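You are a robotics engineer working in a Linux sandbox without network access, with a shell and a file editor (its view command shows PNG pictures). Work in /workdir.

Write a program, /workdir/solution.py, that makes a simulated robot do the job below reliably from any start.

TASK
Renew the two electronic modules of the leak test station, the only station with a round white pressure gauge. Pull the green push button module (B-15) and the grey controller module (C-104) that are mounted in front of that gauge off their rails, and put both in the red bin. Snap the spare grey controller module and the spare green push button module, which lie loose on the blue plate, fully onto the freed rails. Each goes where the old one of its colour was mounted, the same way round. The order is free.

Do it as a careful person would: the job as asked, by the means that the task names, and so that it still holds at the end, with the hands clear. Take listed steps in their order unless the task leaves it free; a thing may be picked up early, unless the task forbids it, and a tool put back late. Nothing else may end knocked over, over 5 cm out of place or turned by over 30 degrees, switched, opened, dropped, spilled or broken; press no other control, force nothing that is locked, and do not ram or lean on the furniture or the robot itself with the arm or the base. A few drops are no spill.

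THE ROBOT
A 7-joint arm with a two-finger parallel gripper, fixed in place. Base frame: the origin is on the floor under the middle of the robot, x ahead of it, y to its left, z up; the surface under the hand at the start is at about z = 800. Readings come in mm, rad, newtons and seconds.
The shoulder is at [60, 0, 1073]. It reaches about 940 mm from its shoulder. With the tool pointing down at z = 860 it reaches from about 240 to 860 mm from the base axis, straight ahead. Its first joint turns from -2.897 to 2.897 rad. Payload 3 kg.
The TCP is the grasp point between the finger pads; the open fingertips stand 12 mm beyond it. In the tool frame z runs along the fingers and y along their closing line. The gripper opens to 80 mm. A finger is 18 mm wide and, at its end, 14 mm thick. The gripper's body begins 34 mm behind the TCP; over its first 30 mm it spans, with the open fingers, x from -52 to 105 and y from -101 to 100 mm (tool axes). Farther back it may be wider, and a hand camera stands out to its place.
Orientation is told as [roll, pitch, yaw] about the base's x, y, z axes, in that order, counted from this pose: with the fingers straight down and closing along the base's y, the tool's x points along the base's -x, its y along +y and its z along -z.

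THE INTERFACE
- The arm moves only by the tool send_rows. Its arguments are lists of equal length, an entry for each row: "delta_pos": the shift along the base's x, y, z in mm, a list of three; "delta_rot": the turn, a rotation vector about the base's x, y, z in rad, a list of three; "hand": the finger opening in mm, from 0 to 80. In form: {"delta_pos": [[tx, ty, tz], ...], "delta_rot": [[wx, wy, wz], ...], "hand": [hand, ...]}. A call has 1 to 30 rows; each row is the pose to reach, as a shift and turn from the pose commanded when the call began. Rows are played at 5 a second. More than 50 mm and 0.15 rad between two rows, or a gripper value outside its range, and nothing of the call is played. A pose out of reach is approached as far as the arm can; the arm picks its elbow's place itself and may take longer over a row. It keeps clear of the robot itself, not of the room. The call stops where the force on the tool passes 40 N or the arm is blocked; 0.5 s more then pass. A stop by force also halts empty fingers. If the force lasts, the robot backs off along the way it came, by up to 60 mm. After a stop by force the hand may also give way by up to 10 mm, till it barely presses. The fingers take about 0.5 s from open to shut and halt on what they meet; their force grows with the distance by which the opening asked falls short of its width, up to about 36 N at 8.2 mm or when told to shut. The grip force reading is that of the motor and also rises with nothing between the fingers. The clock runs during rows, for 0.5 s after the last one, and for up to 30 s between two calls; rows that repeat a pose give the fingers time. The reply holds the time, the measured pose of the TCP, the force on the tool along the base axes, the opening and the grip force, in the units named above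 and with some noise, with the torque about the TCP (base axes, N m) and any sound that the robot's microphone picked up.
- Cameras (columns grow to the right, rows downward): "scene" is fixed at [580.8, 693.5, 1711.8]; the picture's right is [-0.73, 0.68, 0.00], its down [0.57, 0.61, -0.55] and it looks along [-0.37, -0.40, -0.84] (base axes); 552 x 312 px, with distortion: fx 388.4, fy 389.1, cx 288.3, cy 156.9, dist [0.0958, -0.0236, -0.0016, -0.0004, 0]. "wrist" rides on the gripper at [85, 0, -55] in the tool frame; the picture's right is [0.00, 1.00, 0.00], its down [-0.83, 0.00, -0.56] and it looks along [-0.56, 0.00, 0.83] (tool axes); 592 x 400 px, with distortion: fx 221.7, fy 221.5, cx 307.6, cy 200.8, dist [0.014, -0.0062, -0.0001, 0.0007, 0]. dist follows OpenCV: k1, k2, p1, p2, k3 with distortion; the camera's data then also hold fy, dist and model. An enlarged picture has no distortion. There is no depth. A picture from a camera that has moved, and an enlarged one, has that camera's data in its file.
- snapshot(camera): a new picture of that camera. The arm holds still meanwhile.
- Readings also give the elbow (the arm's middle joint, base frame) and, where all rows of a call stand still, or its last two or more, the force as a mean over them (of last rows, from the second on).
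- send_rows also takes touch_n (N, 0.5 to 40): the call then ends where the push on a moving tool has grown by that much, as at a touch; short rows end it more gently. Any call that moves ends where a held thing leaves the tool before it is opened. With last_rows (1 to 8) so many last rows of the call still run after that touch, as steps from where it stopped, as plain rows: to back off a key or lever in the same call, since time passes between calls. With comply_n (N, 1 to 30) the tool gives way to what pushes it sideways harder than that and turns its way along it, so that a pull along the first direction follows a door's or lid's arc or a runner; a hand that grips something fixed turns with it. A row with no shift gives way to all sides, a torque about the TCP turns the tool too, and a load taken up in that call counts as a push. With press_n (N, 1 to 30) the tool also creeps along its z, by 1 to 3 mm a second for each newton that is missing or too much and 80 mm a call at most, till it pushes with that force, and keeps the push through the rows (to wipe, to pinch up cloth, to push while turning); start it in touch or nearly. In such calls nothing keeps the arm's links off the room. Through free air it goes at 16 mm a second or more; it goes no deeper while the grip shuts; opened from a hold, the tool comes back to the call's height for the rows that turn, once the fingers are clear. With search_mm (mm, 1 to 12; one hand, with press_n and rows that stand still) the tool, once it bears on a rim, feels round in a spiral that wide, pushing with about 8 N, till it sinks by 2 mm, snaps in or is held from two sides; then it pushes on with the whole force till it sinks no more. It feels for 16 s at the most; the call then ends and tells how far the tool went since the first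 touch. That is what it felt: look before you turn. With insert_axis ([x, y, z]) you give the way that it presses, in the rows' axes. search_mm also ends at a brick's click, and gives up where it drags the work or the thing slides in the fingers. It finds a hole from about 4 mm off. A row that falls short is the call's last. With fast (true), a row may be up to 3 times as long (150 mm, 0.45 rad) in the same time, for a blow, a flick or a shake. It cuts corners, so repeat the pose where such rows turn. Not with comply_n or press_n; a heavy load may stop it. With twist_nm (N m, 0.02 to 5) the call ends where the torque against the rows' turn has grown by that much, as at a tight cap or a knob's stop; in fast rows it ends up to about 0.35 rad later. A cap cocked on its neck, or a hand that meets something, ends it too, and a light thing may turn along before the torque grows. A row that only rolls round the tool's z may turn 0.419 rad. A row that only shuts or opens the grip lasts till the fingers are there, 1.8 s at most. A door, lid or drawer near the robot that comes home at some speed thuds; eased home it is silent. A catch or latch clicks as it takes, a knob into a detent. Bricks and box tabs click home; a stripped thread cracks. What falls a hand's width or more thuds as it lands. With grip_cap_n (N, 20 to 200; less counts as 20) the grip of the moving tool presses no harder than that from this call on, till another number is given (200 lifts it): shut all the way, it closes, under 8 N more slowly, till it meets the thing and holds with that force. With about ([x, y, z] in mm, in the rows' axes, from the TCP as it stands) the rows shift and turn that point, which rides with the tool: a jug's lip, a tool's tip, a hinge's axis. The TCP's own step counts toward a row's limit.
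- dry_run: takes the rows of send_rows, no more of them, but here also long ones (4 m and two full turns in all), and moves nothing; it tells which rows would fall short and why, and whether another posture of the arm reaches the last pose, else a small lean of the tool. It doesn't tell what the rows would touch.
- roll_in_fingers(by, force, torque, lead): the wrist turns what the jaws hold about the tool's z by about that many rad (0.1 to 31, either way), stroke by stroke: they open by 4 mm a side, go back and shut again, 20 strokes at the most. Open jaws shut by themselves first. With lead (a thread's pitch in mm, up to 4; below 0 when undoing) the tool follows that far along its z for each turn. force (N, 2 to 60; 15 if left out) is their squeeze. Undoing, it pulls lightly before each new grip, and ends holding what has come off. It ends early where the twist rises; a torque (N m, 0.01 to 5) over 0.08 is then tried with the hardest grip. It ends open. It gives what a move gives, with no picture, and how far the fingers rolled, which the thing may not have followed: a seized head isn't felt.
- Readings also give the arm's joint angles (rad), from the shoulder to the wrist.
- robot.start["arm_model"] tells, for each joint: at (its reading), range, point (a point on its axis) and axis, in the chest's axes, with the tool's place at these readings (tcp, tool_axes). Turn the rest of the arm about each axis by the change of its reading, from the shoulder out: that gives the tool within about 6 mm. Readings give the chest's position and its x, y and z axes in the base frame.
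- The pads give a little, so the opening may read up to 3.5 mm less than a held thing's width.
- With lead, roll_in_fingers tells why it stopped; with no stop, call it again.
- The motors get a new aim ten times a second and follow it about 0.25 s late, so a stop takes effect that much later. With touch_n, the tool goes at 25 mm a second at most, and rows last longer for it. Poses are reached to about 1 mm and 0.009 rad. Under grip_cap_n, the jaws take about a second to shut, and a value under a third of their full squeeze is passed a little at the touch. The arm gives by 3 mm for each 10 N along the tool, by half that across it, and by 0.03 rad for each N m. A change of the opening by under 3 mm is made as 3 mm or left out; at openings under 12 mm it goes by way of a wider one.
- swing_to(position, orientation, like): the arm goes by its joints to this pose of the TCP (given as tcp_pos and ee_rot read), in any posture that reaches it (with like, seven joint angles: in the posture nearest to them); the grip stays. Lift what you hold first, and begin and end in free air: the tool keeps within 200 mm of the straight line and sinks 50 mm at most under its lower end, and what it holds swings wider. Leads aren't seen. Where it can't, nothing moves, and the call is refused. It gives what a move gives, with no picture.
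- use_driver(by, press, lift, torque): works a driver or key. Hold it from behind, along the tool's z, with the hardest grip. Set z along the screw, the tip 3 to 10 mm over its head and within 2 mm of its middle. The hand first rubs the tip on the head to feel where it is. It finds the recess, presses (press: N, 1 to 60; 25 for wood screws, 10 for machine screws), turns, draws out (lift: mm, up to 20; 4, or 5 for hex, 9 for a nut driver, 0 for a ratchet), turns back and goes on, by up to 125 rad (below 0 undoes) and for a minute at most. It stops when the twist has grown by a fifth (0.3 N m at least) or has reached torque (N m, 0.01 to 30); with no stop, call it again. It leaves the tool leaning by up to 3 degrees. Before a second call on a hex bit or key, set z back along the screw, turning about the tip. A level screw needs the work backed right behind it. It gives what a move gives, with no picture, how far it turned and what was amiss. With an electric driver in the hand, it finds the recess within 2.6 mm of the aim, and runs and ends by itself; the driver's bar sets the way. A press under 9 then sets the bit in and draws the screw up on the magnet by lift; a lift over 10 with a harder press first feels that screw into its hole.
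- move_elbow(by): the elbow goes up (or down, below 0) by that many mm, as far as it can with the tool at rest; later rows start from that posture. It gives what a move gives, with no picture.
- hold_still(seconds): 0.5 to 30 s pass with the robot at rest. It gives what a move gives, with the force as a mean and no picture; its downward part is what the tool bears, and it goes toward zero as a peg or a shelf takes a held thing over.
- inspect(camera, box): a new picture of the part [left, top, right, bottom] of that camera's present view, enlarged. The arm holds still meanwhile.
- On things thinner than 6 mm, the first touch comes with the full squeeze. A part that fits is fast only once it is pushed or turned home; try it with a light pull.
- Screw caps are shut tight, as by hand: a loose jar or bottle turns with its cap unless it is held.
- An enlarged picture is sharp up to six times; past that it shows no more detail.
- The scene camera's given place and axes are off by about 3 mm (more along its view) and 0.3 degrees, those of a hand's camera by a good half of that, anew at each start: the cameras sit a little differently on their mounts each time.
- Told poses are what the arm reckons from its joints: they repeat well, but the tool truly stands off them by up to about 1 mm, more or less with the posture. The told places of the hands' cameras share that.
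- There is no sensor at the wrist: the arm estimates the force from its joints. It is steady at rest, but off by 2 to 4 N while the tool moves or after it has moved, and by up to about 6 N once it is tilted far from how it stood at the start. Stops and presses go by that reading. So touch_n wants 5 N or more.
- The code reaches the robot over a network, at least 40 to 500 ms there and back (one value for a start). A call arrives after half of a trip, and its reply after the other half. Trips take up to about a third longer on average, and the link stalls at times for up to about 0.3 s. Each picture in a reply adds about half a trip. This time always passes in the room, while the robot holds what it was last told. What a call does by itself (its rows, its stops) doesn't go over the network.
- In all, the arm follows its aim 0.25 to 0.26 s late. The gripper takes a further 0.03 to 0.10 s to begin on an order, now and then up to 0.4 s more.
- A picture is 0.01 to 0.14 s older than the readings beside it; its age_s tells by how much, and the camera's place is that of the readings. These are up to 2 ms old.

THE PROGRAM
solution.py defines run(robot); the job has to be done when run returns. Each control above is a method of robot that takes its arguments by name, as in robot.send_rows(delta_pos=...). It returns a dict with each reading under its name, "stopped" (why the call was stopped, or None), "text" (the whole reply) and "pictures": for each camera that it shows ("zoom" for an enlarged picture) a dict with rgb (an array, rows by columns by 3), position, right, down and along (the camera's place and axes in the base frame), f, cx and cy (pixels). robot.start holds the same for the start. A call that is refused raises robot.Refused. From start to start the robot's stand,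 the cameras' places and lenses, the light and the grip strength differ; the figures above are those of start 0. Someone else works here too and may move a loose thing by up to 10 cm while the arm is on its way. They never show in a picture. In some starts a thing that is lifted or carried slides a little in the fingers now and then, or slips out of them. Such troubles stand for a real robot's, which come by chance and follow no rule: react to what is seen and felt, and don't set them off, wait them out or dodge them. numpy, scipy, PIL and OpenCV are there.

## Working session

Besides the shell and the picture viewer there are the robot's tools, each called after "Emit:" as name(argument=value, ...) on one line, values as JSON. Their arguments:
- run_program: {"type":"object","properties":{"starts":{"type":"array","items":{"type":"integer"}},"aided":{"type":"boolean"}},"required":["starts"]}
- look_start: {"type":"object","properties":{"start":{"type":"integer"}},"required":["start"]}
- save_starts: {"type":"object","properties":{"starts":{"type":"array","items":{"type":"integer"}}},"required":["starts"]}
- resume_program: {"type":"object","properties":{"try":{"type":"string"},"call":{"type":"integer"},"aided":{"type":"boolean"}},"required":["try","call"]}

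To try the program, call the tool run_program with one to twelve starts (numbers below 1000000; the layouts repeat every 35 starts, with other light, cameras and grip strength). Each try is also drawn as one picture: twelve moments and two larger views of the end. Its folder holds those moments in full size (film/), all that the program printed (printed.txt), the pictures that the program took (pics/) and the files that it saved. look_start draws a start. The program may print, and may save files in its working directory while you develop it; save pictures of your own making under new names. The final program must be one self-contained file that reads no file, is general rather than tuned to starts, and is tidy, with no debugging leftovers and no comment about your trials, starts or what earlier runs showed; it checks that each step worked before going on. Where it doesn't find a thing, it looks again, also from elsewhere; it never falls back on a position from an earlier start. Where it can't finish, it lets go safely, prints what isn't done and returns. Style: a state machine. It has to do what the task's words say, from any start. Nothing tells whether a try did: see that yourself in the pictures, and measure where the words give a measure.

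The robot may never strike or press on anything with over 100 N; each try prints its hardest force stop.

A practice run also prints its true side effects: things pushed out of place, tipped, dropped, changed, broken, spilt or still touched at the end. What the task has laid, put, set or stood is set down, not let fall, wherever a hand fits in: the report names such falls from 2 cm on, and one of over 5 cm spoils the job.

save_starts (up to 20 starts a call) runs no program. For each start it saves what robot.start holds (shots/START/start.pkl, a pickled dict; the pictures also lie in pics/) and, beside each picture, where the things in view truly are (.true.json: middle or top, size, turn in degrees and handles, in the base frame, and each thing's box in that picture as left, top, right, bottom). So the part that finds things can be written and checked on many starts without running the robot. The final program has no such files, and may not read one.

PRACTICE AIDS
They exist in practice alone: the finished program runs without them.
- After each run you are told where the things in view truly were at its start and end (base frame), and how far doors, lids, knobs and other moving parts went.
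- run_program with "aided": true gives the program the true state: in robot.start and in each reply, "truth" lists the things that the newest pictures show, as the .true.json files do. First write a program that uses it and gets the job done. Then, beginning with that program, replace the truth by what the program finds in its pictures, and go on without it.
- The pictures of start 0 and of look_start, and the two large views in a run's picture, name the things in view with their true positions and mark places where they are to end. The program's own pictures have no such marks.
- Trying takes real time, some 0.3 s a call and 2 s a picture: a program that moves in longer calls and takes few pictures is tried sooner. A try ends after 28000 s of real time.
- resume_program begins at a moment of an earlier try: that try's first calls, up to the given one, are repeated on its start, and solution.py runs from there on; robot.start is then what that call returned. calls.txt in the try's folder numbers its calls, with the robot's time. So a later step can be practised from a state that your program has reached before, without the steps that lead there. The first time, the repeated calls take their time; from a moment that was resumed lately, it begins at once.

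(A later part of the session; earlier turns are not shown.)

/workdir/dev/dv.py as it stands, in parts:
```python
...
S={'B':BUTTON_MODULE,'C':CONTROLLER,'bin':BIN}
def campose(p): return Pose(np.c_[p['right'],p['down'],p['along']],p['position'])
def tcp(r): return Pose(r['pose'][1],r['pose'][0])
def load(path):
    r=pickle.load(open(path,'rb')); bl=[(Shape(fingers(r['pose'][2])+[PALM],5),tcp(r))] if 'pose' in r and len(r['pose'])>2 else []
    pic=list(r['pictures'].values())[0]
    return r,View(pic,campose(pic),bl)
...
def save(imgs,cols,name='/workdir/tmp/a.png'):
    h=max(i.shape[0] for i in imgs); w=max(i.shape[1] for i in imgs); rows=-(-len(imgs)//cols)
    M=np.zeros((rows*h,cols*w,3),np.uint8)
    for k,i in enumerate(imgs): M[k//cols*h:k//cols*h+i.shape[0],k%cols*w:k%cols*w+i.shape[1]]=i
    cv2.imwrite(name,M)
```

View /workdir/tmp/a.png

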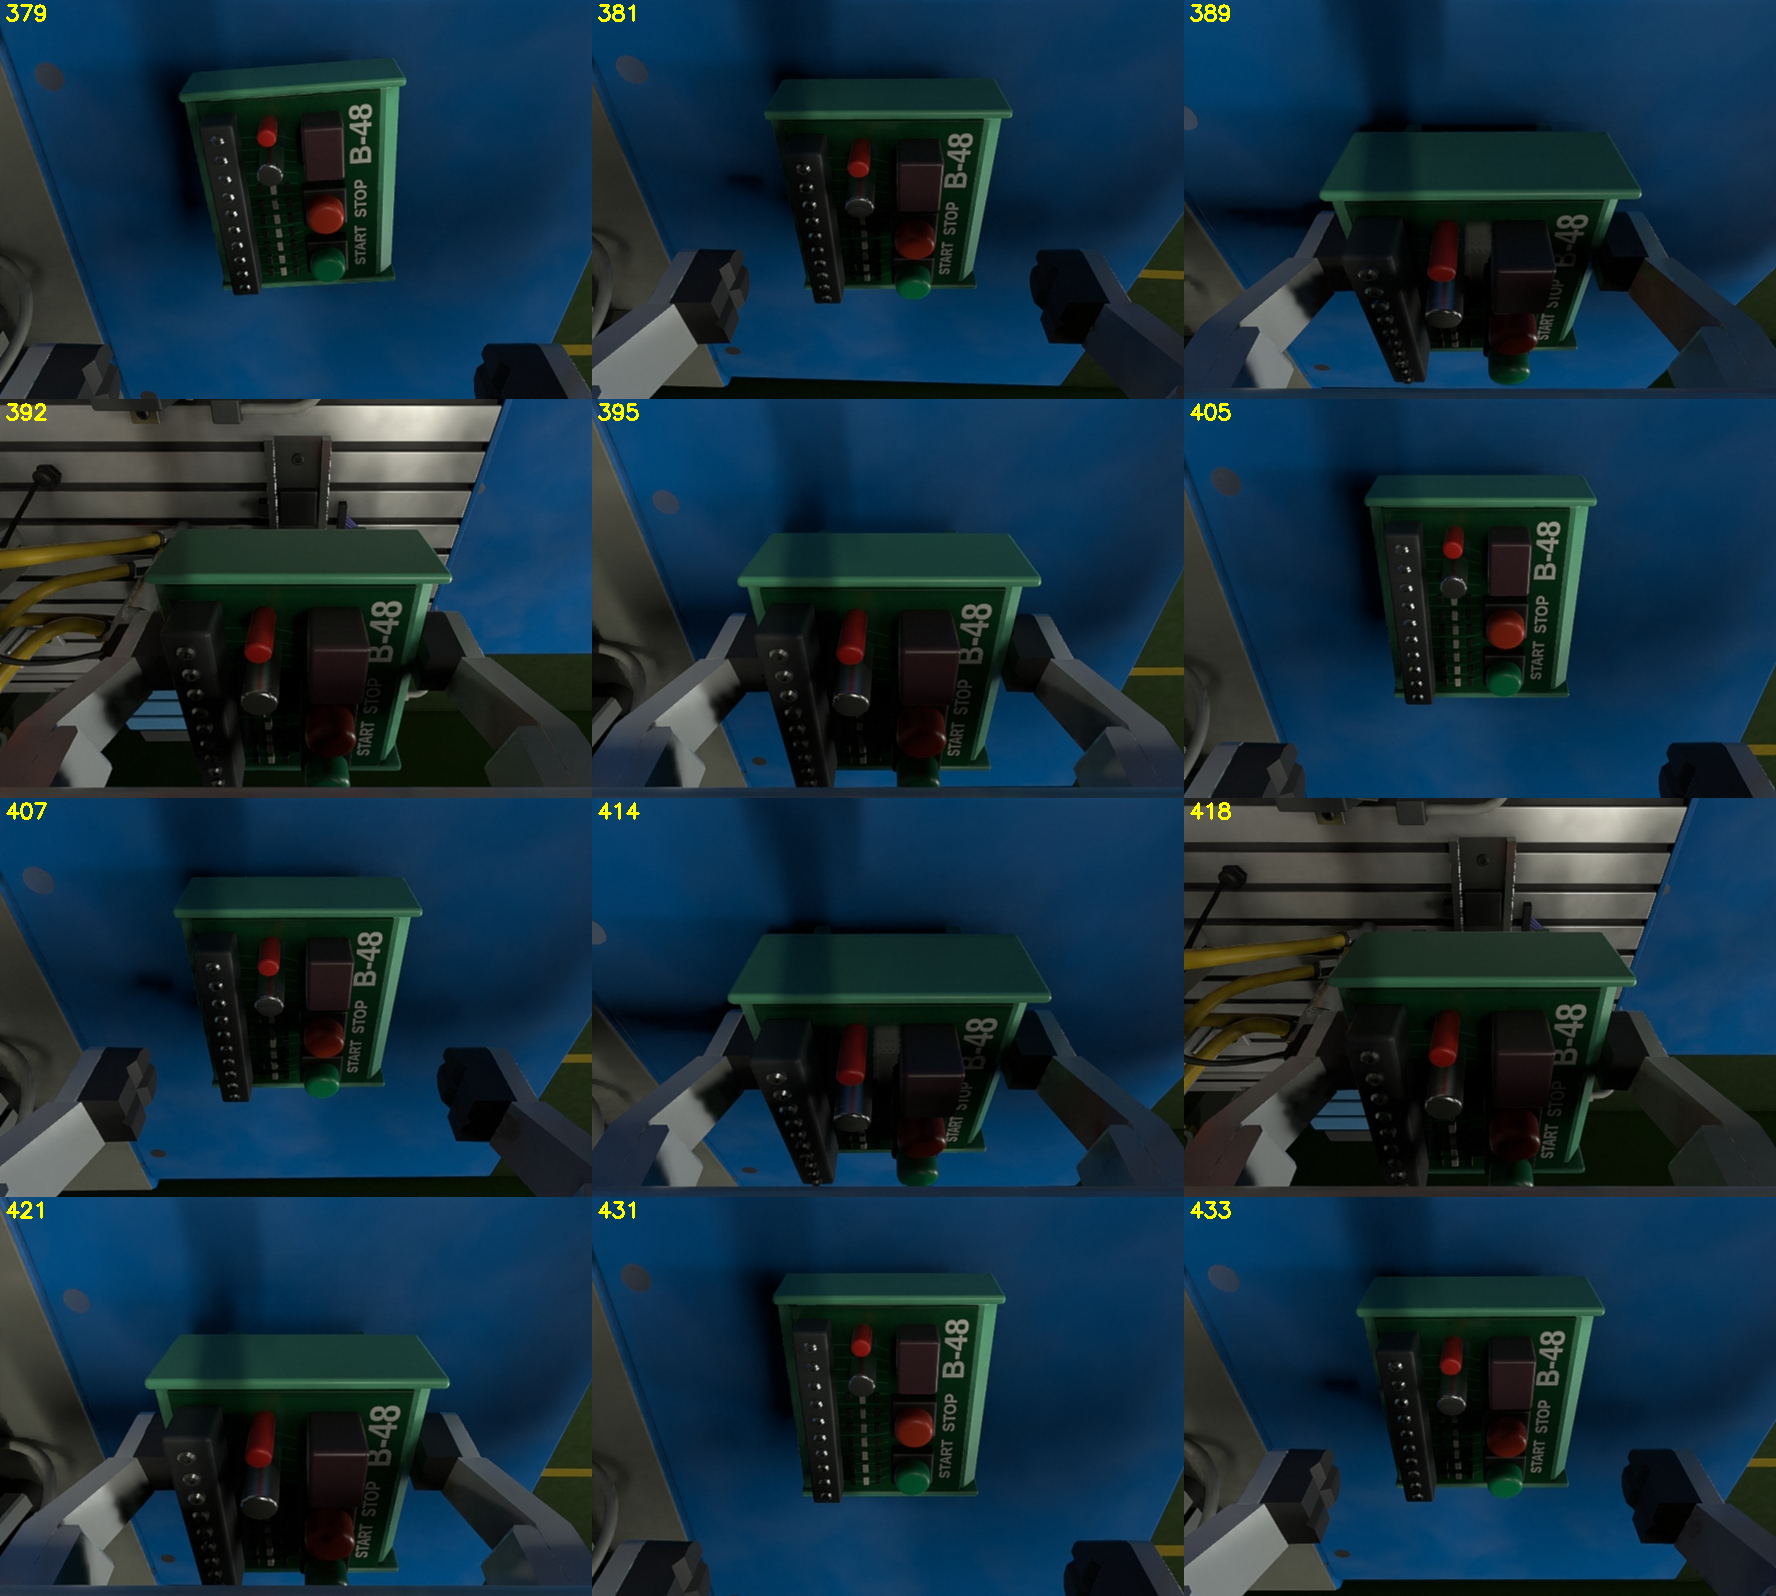

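```bash
cd /workdir/dev; cat > t45.py <<'E'
from dv import *
import glob
run='/workdir/runs/043_start164/pics/'
fs=sorted(glob.glob(run+'*_zoom.png'))
for f in fs[:22]:
    j=json.load(open(f[:-3]+'json')); print(f[-12:],j['position'],j['f'])
ims=[]
for f in fs[1:13]:
    im=cv2.imread(f); cv2.putText(im,f[-12:-9],(5,20),0,.7,(0,255,255),2); ims.append(im)
save(ims,3)
E
python3 t45.py; grep -h "seat \[" ../runs/0[2-4]*/trace.txt | sed 's/.* q/q/' | awk '{print}' | tail -70 | tr '\n' ';'
```

```text
004_zoom.png [233.0, 160.1, 1307.6] 1343.9
007_zoom.png [249.3, 463.6, 1284.3] 353.6
008_zoom.png [249.3, 463.5, 1284.4] 1106.2
010_zoom.png [249.3, 463.5, 1284.4] 348.1
011_zoom.png [249.3, 463.5, 1284.4] 994.5
015_zoom.png [135.4, 282.6, 1292.0] 218.5
016_zoom.png [135.3, 282.5, 1292.0] 431.3
018_zoom.png [135.3, 282.5, 1292.0] 218.5
019_zoom.png [135.4, 282.5, 1292.0] 1249.2
021_zoom.png [135.4, 282.5, 1292.0] 218.5
022_zoom.png [135.3, 282.5, 1292.0] 1107.3
025_zoom.png [443.4, 533.7, 1050.2] 466.3
028_zoom.png [443.7, 534.9, 1004.6] 369.7
036_zoom.png [444.2, 534.1, 959.7] 313.5
044_zoom.png [299.3, 173.9, 1077.7] 312.4
045_zoom.png [299.3, 173.9, 1077.8] 224.8
056_zoom.png [326.8, 213.0, 1131.4] 527.2
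057_zoom.png [326.8, 212.9, 1131.3] 691.3
061_zoom.png [320.4, 313.1, 972.8] 463.8
063_zoom.png [322.0, 315.3, 928.0] 368.2
071_zoom.png [320.4, 313.8, 883.3] 314.6
075_zoom.png [443.8, 533.8, 1037.6] 313.5
q0.88 seat [ 0.3  0.2 -0.6] 0s;q0.84 seat [ 0.5  0.6 -0.3] 0s;q0.88 seat [-0.4  0.2 -0.2] 0s;q0.80 seat [-0.3  0.  -0.3] 0s;q0.86 seat [-0.  -0.1 -0.4] 0s;q0.81 seat [-0.2 -0.2  0.1] 0s;q0.88 seat [ 0.4  0.3 -0.8] 0s;q0.80 seat [-0.3 -0.6 -1. ] 0s;q0.87 seat [ 0.2  0.5 -0.3] 0s;q0.84 seat [ 0.3  0.9 -0.7] 0s;q0.86 seat [-0.2 -0.6 -0.7] 0s;q0.81 seat [-0.2  0.4 -0.8] 0s;q0.80 seat [-0.1  0.4 -0.8] 0s;q0.80 seat [-0.4 -1.3 -0.6] 0s;q0.80 seat [-0.2 -0.4 -0.5] 0s;q0.76 seat [-1.  -0.9 -0.3] 0s;q0.86 seat [-0.4  0.4 -0.5] 0s;q0.81 seat [ 0.   0.8 -0.9] 0s;q0.89 seat [ 0.6 -0.  -0.5] 0s;q0.83 seat [ 1.  -0.8 -0.2] 0s;q0.87 seat [ 0.1 -0.  -0.7] 0s;q0.84 seat [-0.  -0.3 -0.7] 0s;q0.77 seat [ 0.   0.1 -0. ] 0s;q0.78 seat [ 0.3 -0.4 -1.1] 0s;q0.86 seat [ 0.2  0.6 -0.3] 0s;q0.83 seat [ 1.3  1.5 -0.6] 0s;q0.83 seat [ 0.2  0.8 -0.7] 0s;q0.76 seat [-0.3 -0.4 -0.7] 0s;q0.83 seat [-0.   0.8 -0.9] 0s;q0.82 seat [ 0.3  0.8 -0.8] 0s;q0.84 seat [-0.   0.4 -0.8] 0s;q0.78 seat [-0.7 -1.  -0.4] 0s;q0.89 seat [-0.   0.5 -0.7] 0s;q0.84 seat [ 0.3  0.  -1.2] 0s;q0.87 seat [-0.4  0.7 -0.5] 0s;q0.83 seat [ 0.2  0.4 -1.2] 0s;q0.85 seat [-0.2  0.5 -0.8] 0s;q0.80 seat [-0.1  0.9 -0.7] 0s;q0.87 seat [-0.1  0.3 -0.6] 0s;q0.80 seat [-0.5 -1.2 -0.6] 0s;q0.86 seat [ 0.1  0.3 -0.4] 0s;q0.87 seat [ 0.1 -0.4 -0.7] 0s;q0.83 seat [ 0.   0.1 -0.3] 0s;q0.83 seat [-0.2  0.2 -0.5] 0s;q0.87 seat [ 0.  -0.1 -0.6] 0s;q0.81 seat [ 0.2 -1.1 -0.9] 0s;q0.82 seat [-0.4  0.4 -0.3] 0s;q0.83 seat [-0.  -0.1 -0.5] 0s;q0.82 seat [-0.1  1.  -0.5] 0s;q0.83 seat [ 0.2  0.6 -0.8] 0s;q0.82 seat [ 0.6 -0.4 -0.1] 0s;q0.84 seat [-0.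  -0.2 -1. ] 0s;q0.87 seat [-0.1 -0.2 -0.5] 0s;q0.81 seat [-0.1  0.  -0.2] 0s;q0.84 seat [-0.2 -0.2 -0.4] 0s;q0.80 seat [-0.2 -0.2 -0.6] 0s;q0.82 seat [-0.1 -1.2 -0.5] 0s;q0.84 seat [-0.2  0.5 -0.8] 0s;q0.83 seat [ 0.2  1.  -0.1] 0s;q0.88 seat [ 0.5  0.5 -0.7] 0s;q0.84 seat [ 1.2  0.8 -0.1] 0s;q0.88 seat [ 0.   0.1 -0.9] 0s;q0.83 seat [ 0.1 -0.2 -0.8] 0s;q0.87 seat [-0.4  0.2 -0.8] 0s;q0.85 seat [ 0.4 -1.3 -0.7] 0s;q0.82 seat [-0.6  1.4 -0.4] 0s;q0.79 seat [-1.4 -0.5 -0.7] 0s;
```

View /workdir/tmp/a.png

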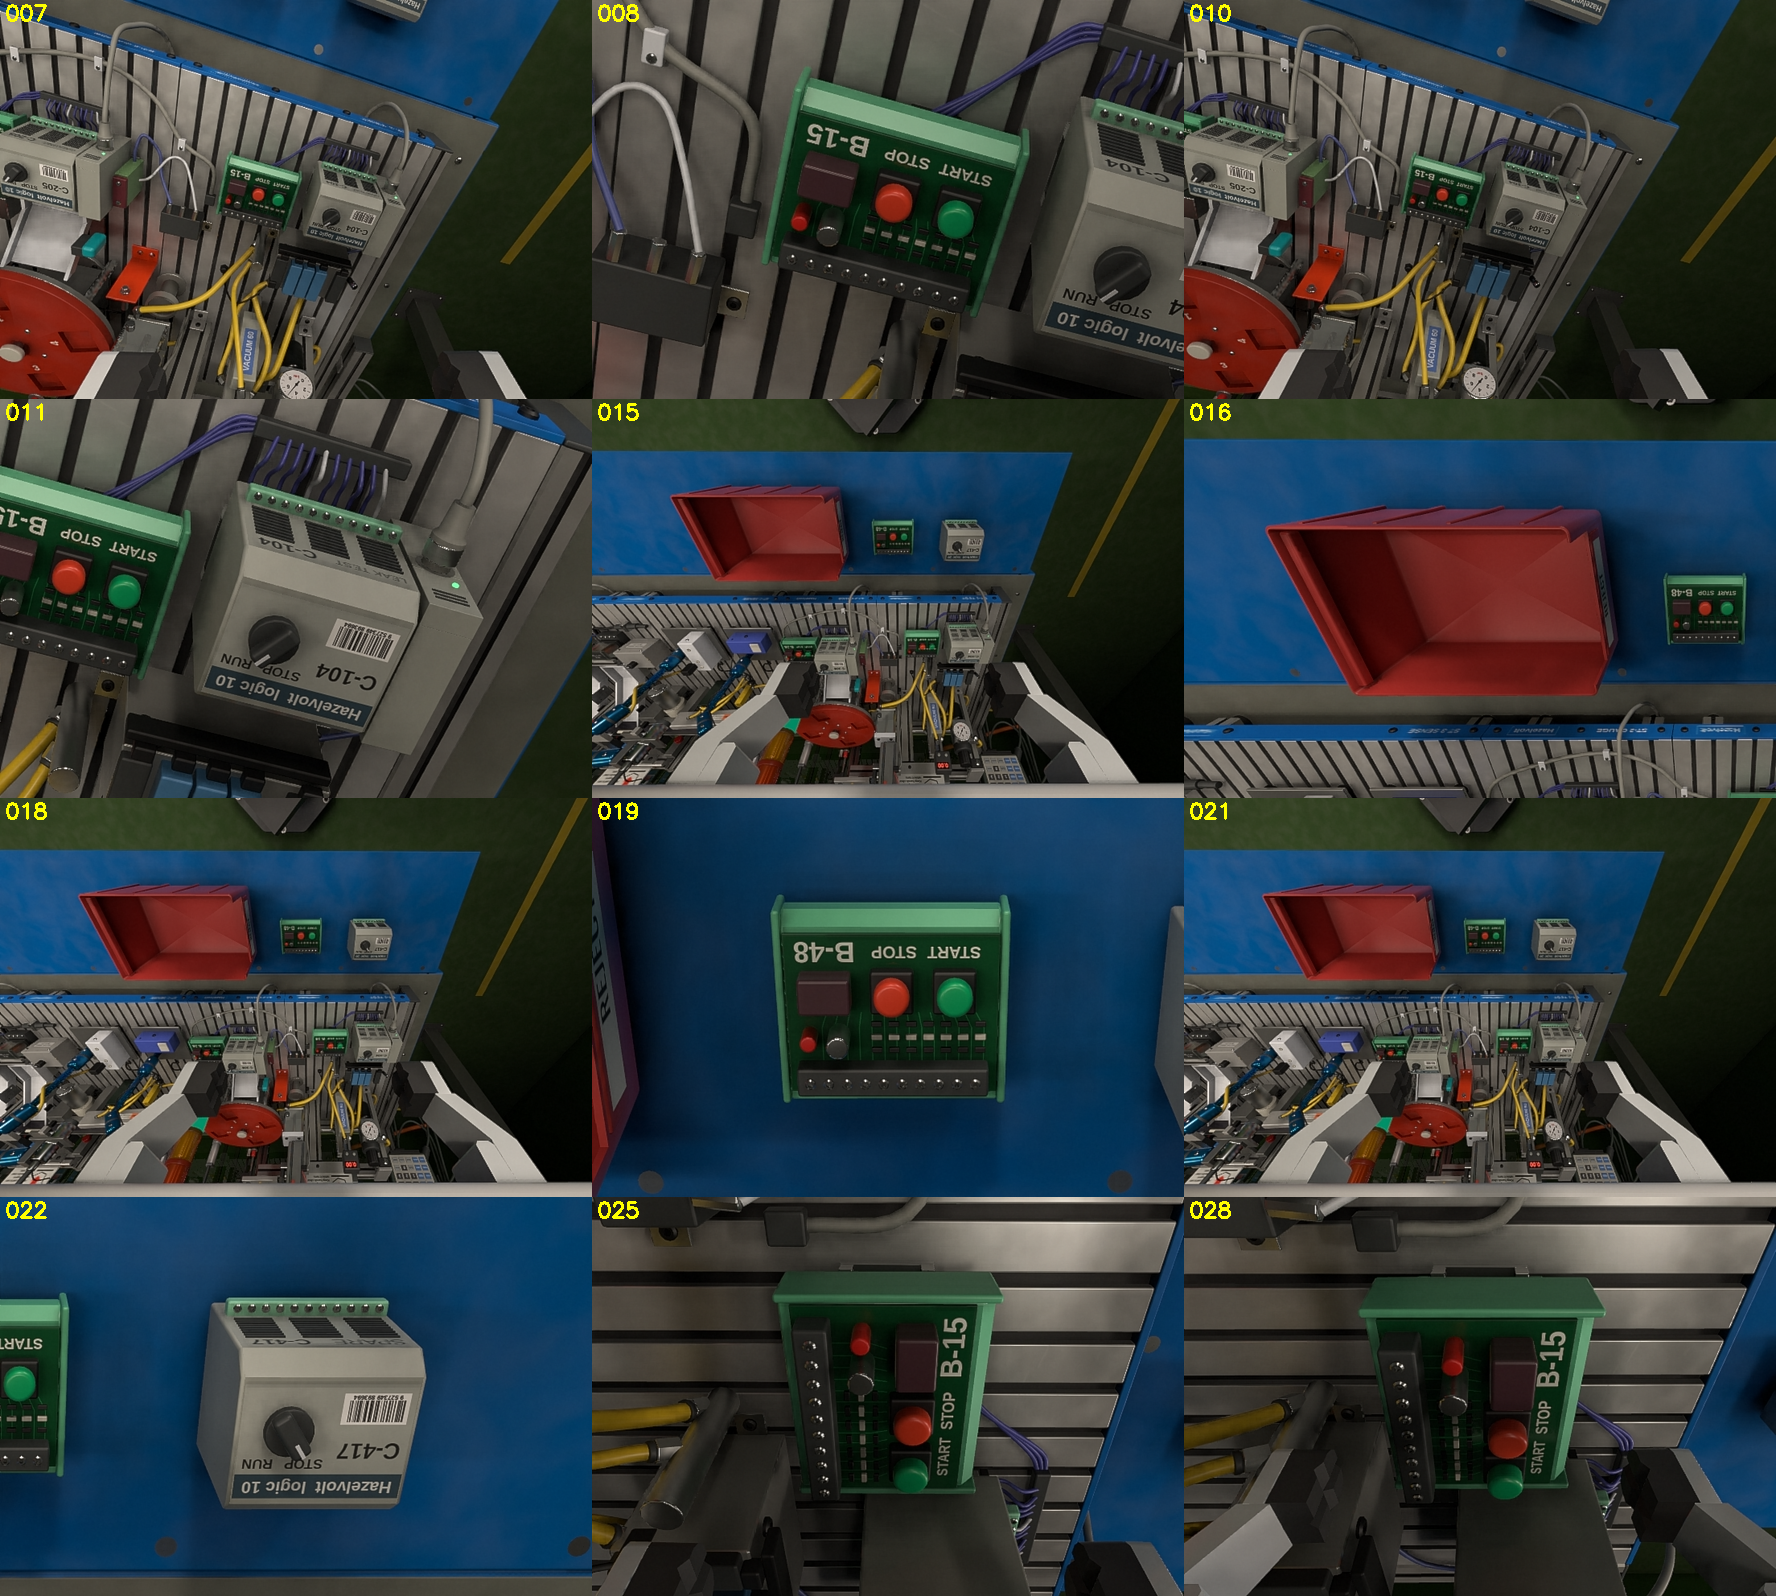

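```bash
cd /workdir/dev; cat > t46.py <<'E'
import pickle,glob,numpy as np
np.set_printoptions(linewidth=200,suppress=True,precision=2)
for f in sorted(glob.glob('/workdir/runs/0[3-4]*/log.pkl')):
    try: L=pickle.load(open(f,'rb'))
    except Exception as e: continue
    ev=[]
    prev=None
    for n,(nm,kw,r) in enumerate(L):
        if isinstance(r,dict) and 'joint angles' in r:
            if nm in('move_elbow','swing_to'): ev.append('%s%.2f>%.2f'%(nm[0],prev,r['joint angles'][2]))
            prev=r['joint angles'][2]
    print(f.split('/')[3],len(L),'j3_0 %.2f'%L[0][2]['joint angles'][2],' '.join(ev)[:150])
E
python3 t46.py 2>&1 | tail -40; python3 - <<'E'
import pickle,glob,numpy as np
for f in sorted(glob.glob('/workdir/shots/*/start.pkl'),key=lambda f:int(f.split('/')[3])):
    s=pickle.load(open(f,'rb'))
    if abs(s['joint angles'][2])>.3: print(f.split('/')[3],s['joint angles'],s['tcp_pos'],s['ee_rot'])
E
```

```text
030_start9 355 j3_0 0.66 m-0.72>-0.72 s-2.30>0.03 m0.70>0.70 m0.55>0.27 m0.64>0.25 m0.56>0.56 m0.46>0.46 m0.48>0.48
031_start10 186 j3_0 -0.04 m0.47>0.37 m0.45>0.24
031_start2 187 j3_0 0.03 m-0.51>-0.51 m-0.70>-0.27 m0.53>0.40
031_start7 198 j3_0 0.43 m-1.16>-1.16 m-1.16>-1.16 s-1.16>-0.09 m-0.58>-0.35 m0.58>0.58
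032_start18 372 j3_0 -0.13 m0.52>0.52 m0.60>0.28 m0.65>0.51
032_start19 278 j3_0 0.01 m0.47>0.47 m0.77>0.77 m0.56>0.24 m0.47>0.26
032_start20 256 j3_0 0.04 
032_start21 285 j3_0 -0.07 m-0.77>-0.77 m-0.77>-0.77 m-0.45>-0.10 m0.75>0.46
033_start22 140 j3_0 0.07 
033_start23 141 j3_0 0.03 m-0.57>-0.57 m-0.57>-0.57 m-0.46>-0.20
033_start24 143 j3_0 0.02 m-0.55>-0.42
033_start25 143 j3_0 0.04 m-0.52>-0.20
034_start26 119 j3_0 0.03 
034_start27 368 j3_0 -0.72 
034_start28 254 j3_0 0.41 m-0.80>-0.68 m-0.79>-0.80 m-0.47>-0.34 m0.50>0.35 m0.50>0.50
034_start29 602 j3_0 0.43 m-0.90>-0.37 m-0.56>-0.56 m-0.47>-0.47 m0.47>0.47 m0.53>0.53 m0.48>0.27 m-0.74>-0.74 m0.45>0.45 m0.47>0.20 m0.47>0.47 m0.62>0.62 m0.46>0.46 m0.47>0.47
035_start27 327 j3_0 -0.72 m-0.65>-0.41 m-0.46>-0.46 m-0.47>-0.47 m-0.50>-0.50 m0.48>0.34
035_start28 171 j3_0 0.41 
035_start29 302 j3_0 0.43 m-0.51>-0.51 m-0.46>-0.46 m-0.46>-0.46 m-0.54>-0.54 m-0.55>-0.55 m-0.57>-0.40
036_start30 231 j3_0 0.15 m-0.62>-0.38
036_start31 270 j3_0 0.22 m-0.51>-0.35
036_start32 231 j3_0 0.02 m-0.73>-0.61 m-0.72>-0.72 m-0.48>-0.34 m-0.54>-0.38
036_start33 226 j3_0 0.78 
036_start34 203 j3_0 0.06 m0.47>0.47 m0.47>0.47 m0.72>0.71 m0.57>0.57 m0.59>0.41
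037_start34 324 j3_0 0.06 m0.47>0.47 m0.47>0.47 m0.72>0.71 m0.57>0.57 m0.59>0.41 m0.50>0.50 m0.53>0.41 m0.46>0.26
038_start31 270 j3_0 0.22 m-0.51>-0.35
042_start13 187 j3_0 0.26 m-1.07>-0.63 m-0.63>-0.63 m-0.59>-0.45 m-0.64>-0.43 m-0.56>-0.56 m-0.55>-0.38 m-0.54>-0.39
042_start14 151 j3_0 -0.03 
042_start15 180 j3_0 0.08 
042_start16 291 j3_0 0.04 m-0.55>-0.23 m-2.12>-2.71 s-2.19>-0.10 m0.60>0.26 m-0.66>-0.47 m-0.56>-0.56 m-0.54>-0.54 m0.47>0.16 m-0.78>-0.08 m0.49>0.49 m0.51>0.51 m0.56>0.56 m0.5
045_start174 29 j3_0 1.30 
048_start170 85 j3_0 0.03 m0.46>0.46 m0.48>0.23
7 [1.463, -0.199, 0.431, 2.08, 0.087, 1.246, 1.857] [-115.3, 470.7, 1145.5] [-0.002, 0.0, 0.0]
9 [0.862, -0.379, 0.658, 2.098, 0.236, 1.354, 1.435] [31.4, 468.6, 1179.2] [0.0, 0.002, 0.0]
17 [1.48, -0.396, 0.361, 2.178, 0.141, 1.339, 1.784] [-86.6, 419.4, 1178.5] [0.0, 0.0, 0.002]
27 [0.293, -0.34, -0.719, 2.161, -0.234, 1.25, -0.319] [477.8, -234.9, 1139.3] [0.0, 0.0, -0.002]
28 [1.096, -0.251, 0.408, 2.054, 0.103, 1.318, 1.47] [70.0, 489.6, 1174.7] [0.002, 0.0, -0.002]
29 [1.286, -0.524, 0.431, 2.309, 0.218, 1.321, 1.611] [-36.7, 399.0, 1160.3] [0.0, 0.0, 0.0]
33 [0.848, -0.328, 0.777, 2.11, 0.239, 1.278, 1.527] [-13.4, 482.8, 1150.1] [0.0, 0.0, 0.0]
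36 [1.19, -0.579, 0.403, 2.133, 0.215, 1.55, 1.527] [-8.4, 384.2, 1245.0] [0.0, -0.002, 0.002]
38 [1.342, -0.374, 0.44, 2.065, 0.157, 1.421, 1.728] [-73.3, 435.1, 1210.2] [0.0, -0.002, 0.002]
174 [0.293, -0.384, 1.302, 1.878, 0.377, 1.384, 1.499] [-53.7, 528.5, 1171.7] [0.002, 0.0, 0.002]
1003 [0.04, -0.208, -0.344, 2.058, -0.073, 1.279, -0.278] [531.8, -164.1, 1159.9] [0.0, 0.0, 0.002]
1011 [0.881, -0.316, 0.759, 1.997, 0.213, 1.381, 1.571] [-28.6, 484.9, 1192.4] [0.002, -0.005, 0.006]
1019 [1.105, -0.637, 0.443, 2.363, 0.262, 1.374, 1.415] [23.5, 379.4, 1167.4] [0.002, -0.002, 0.002]
1024 [0.777, -0.183, 0.815, 1.824, 0.134, 1.445, 1.566] [7.6, 520.3, 1220.3] [0.0, 0.0, 0.0]
```

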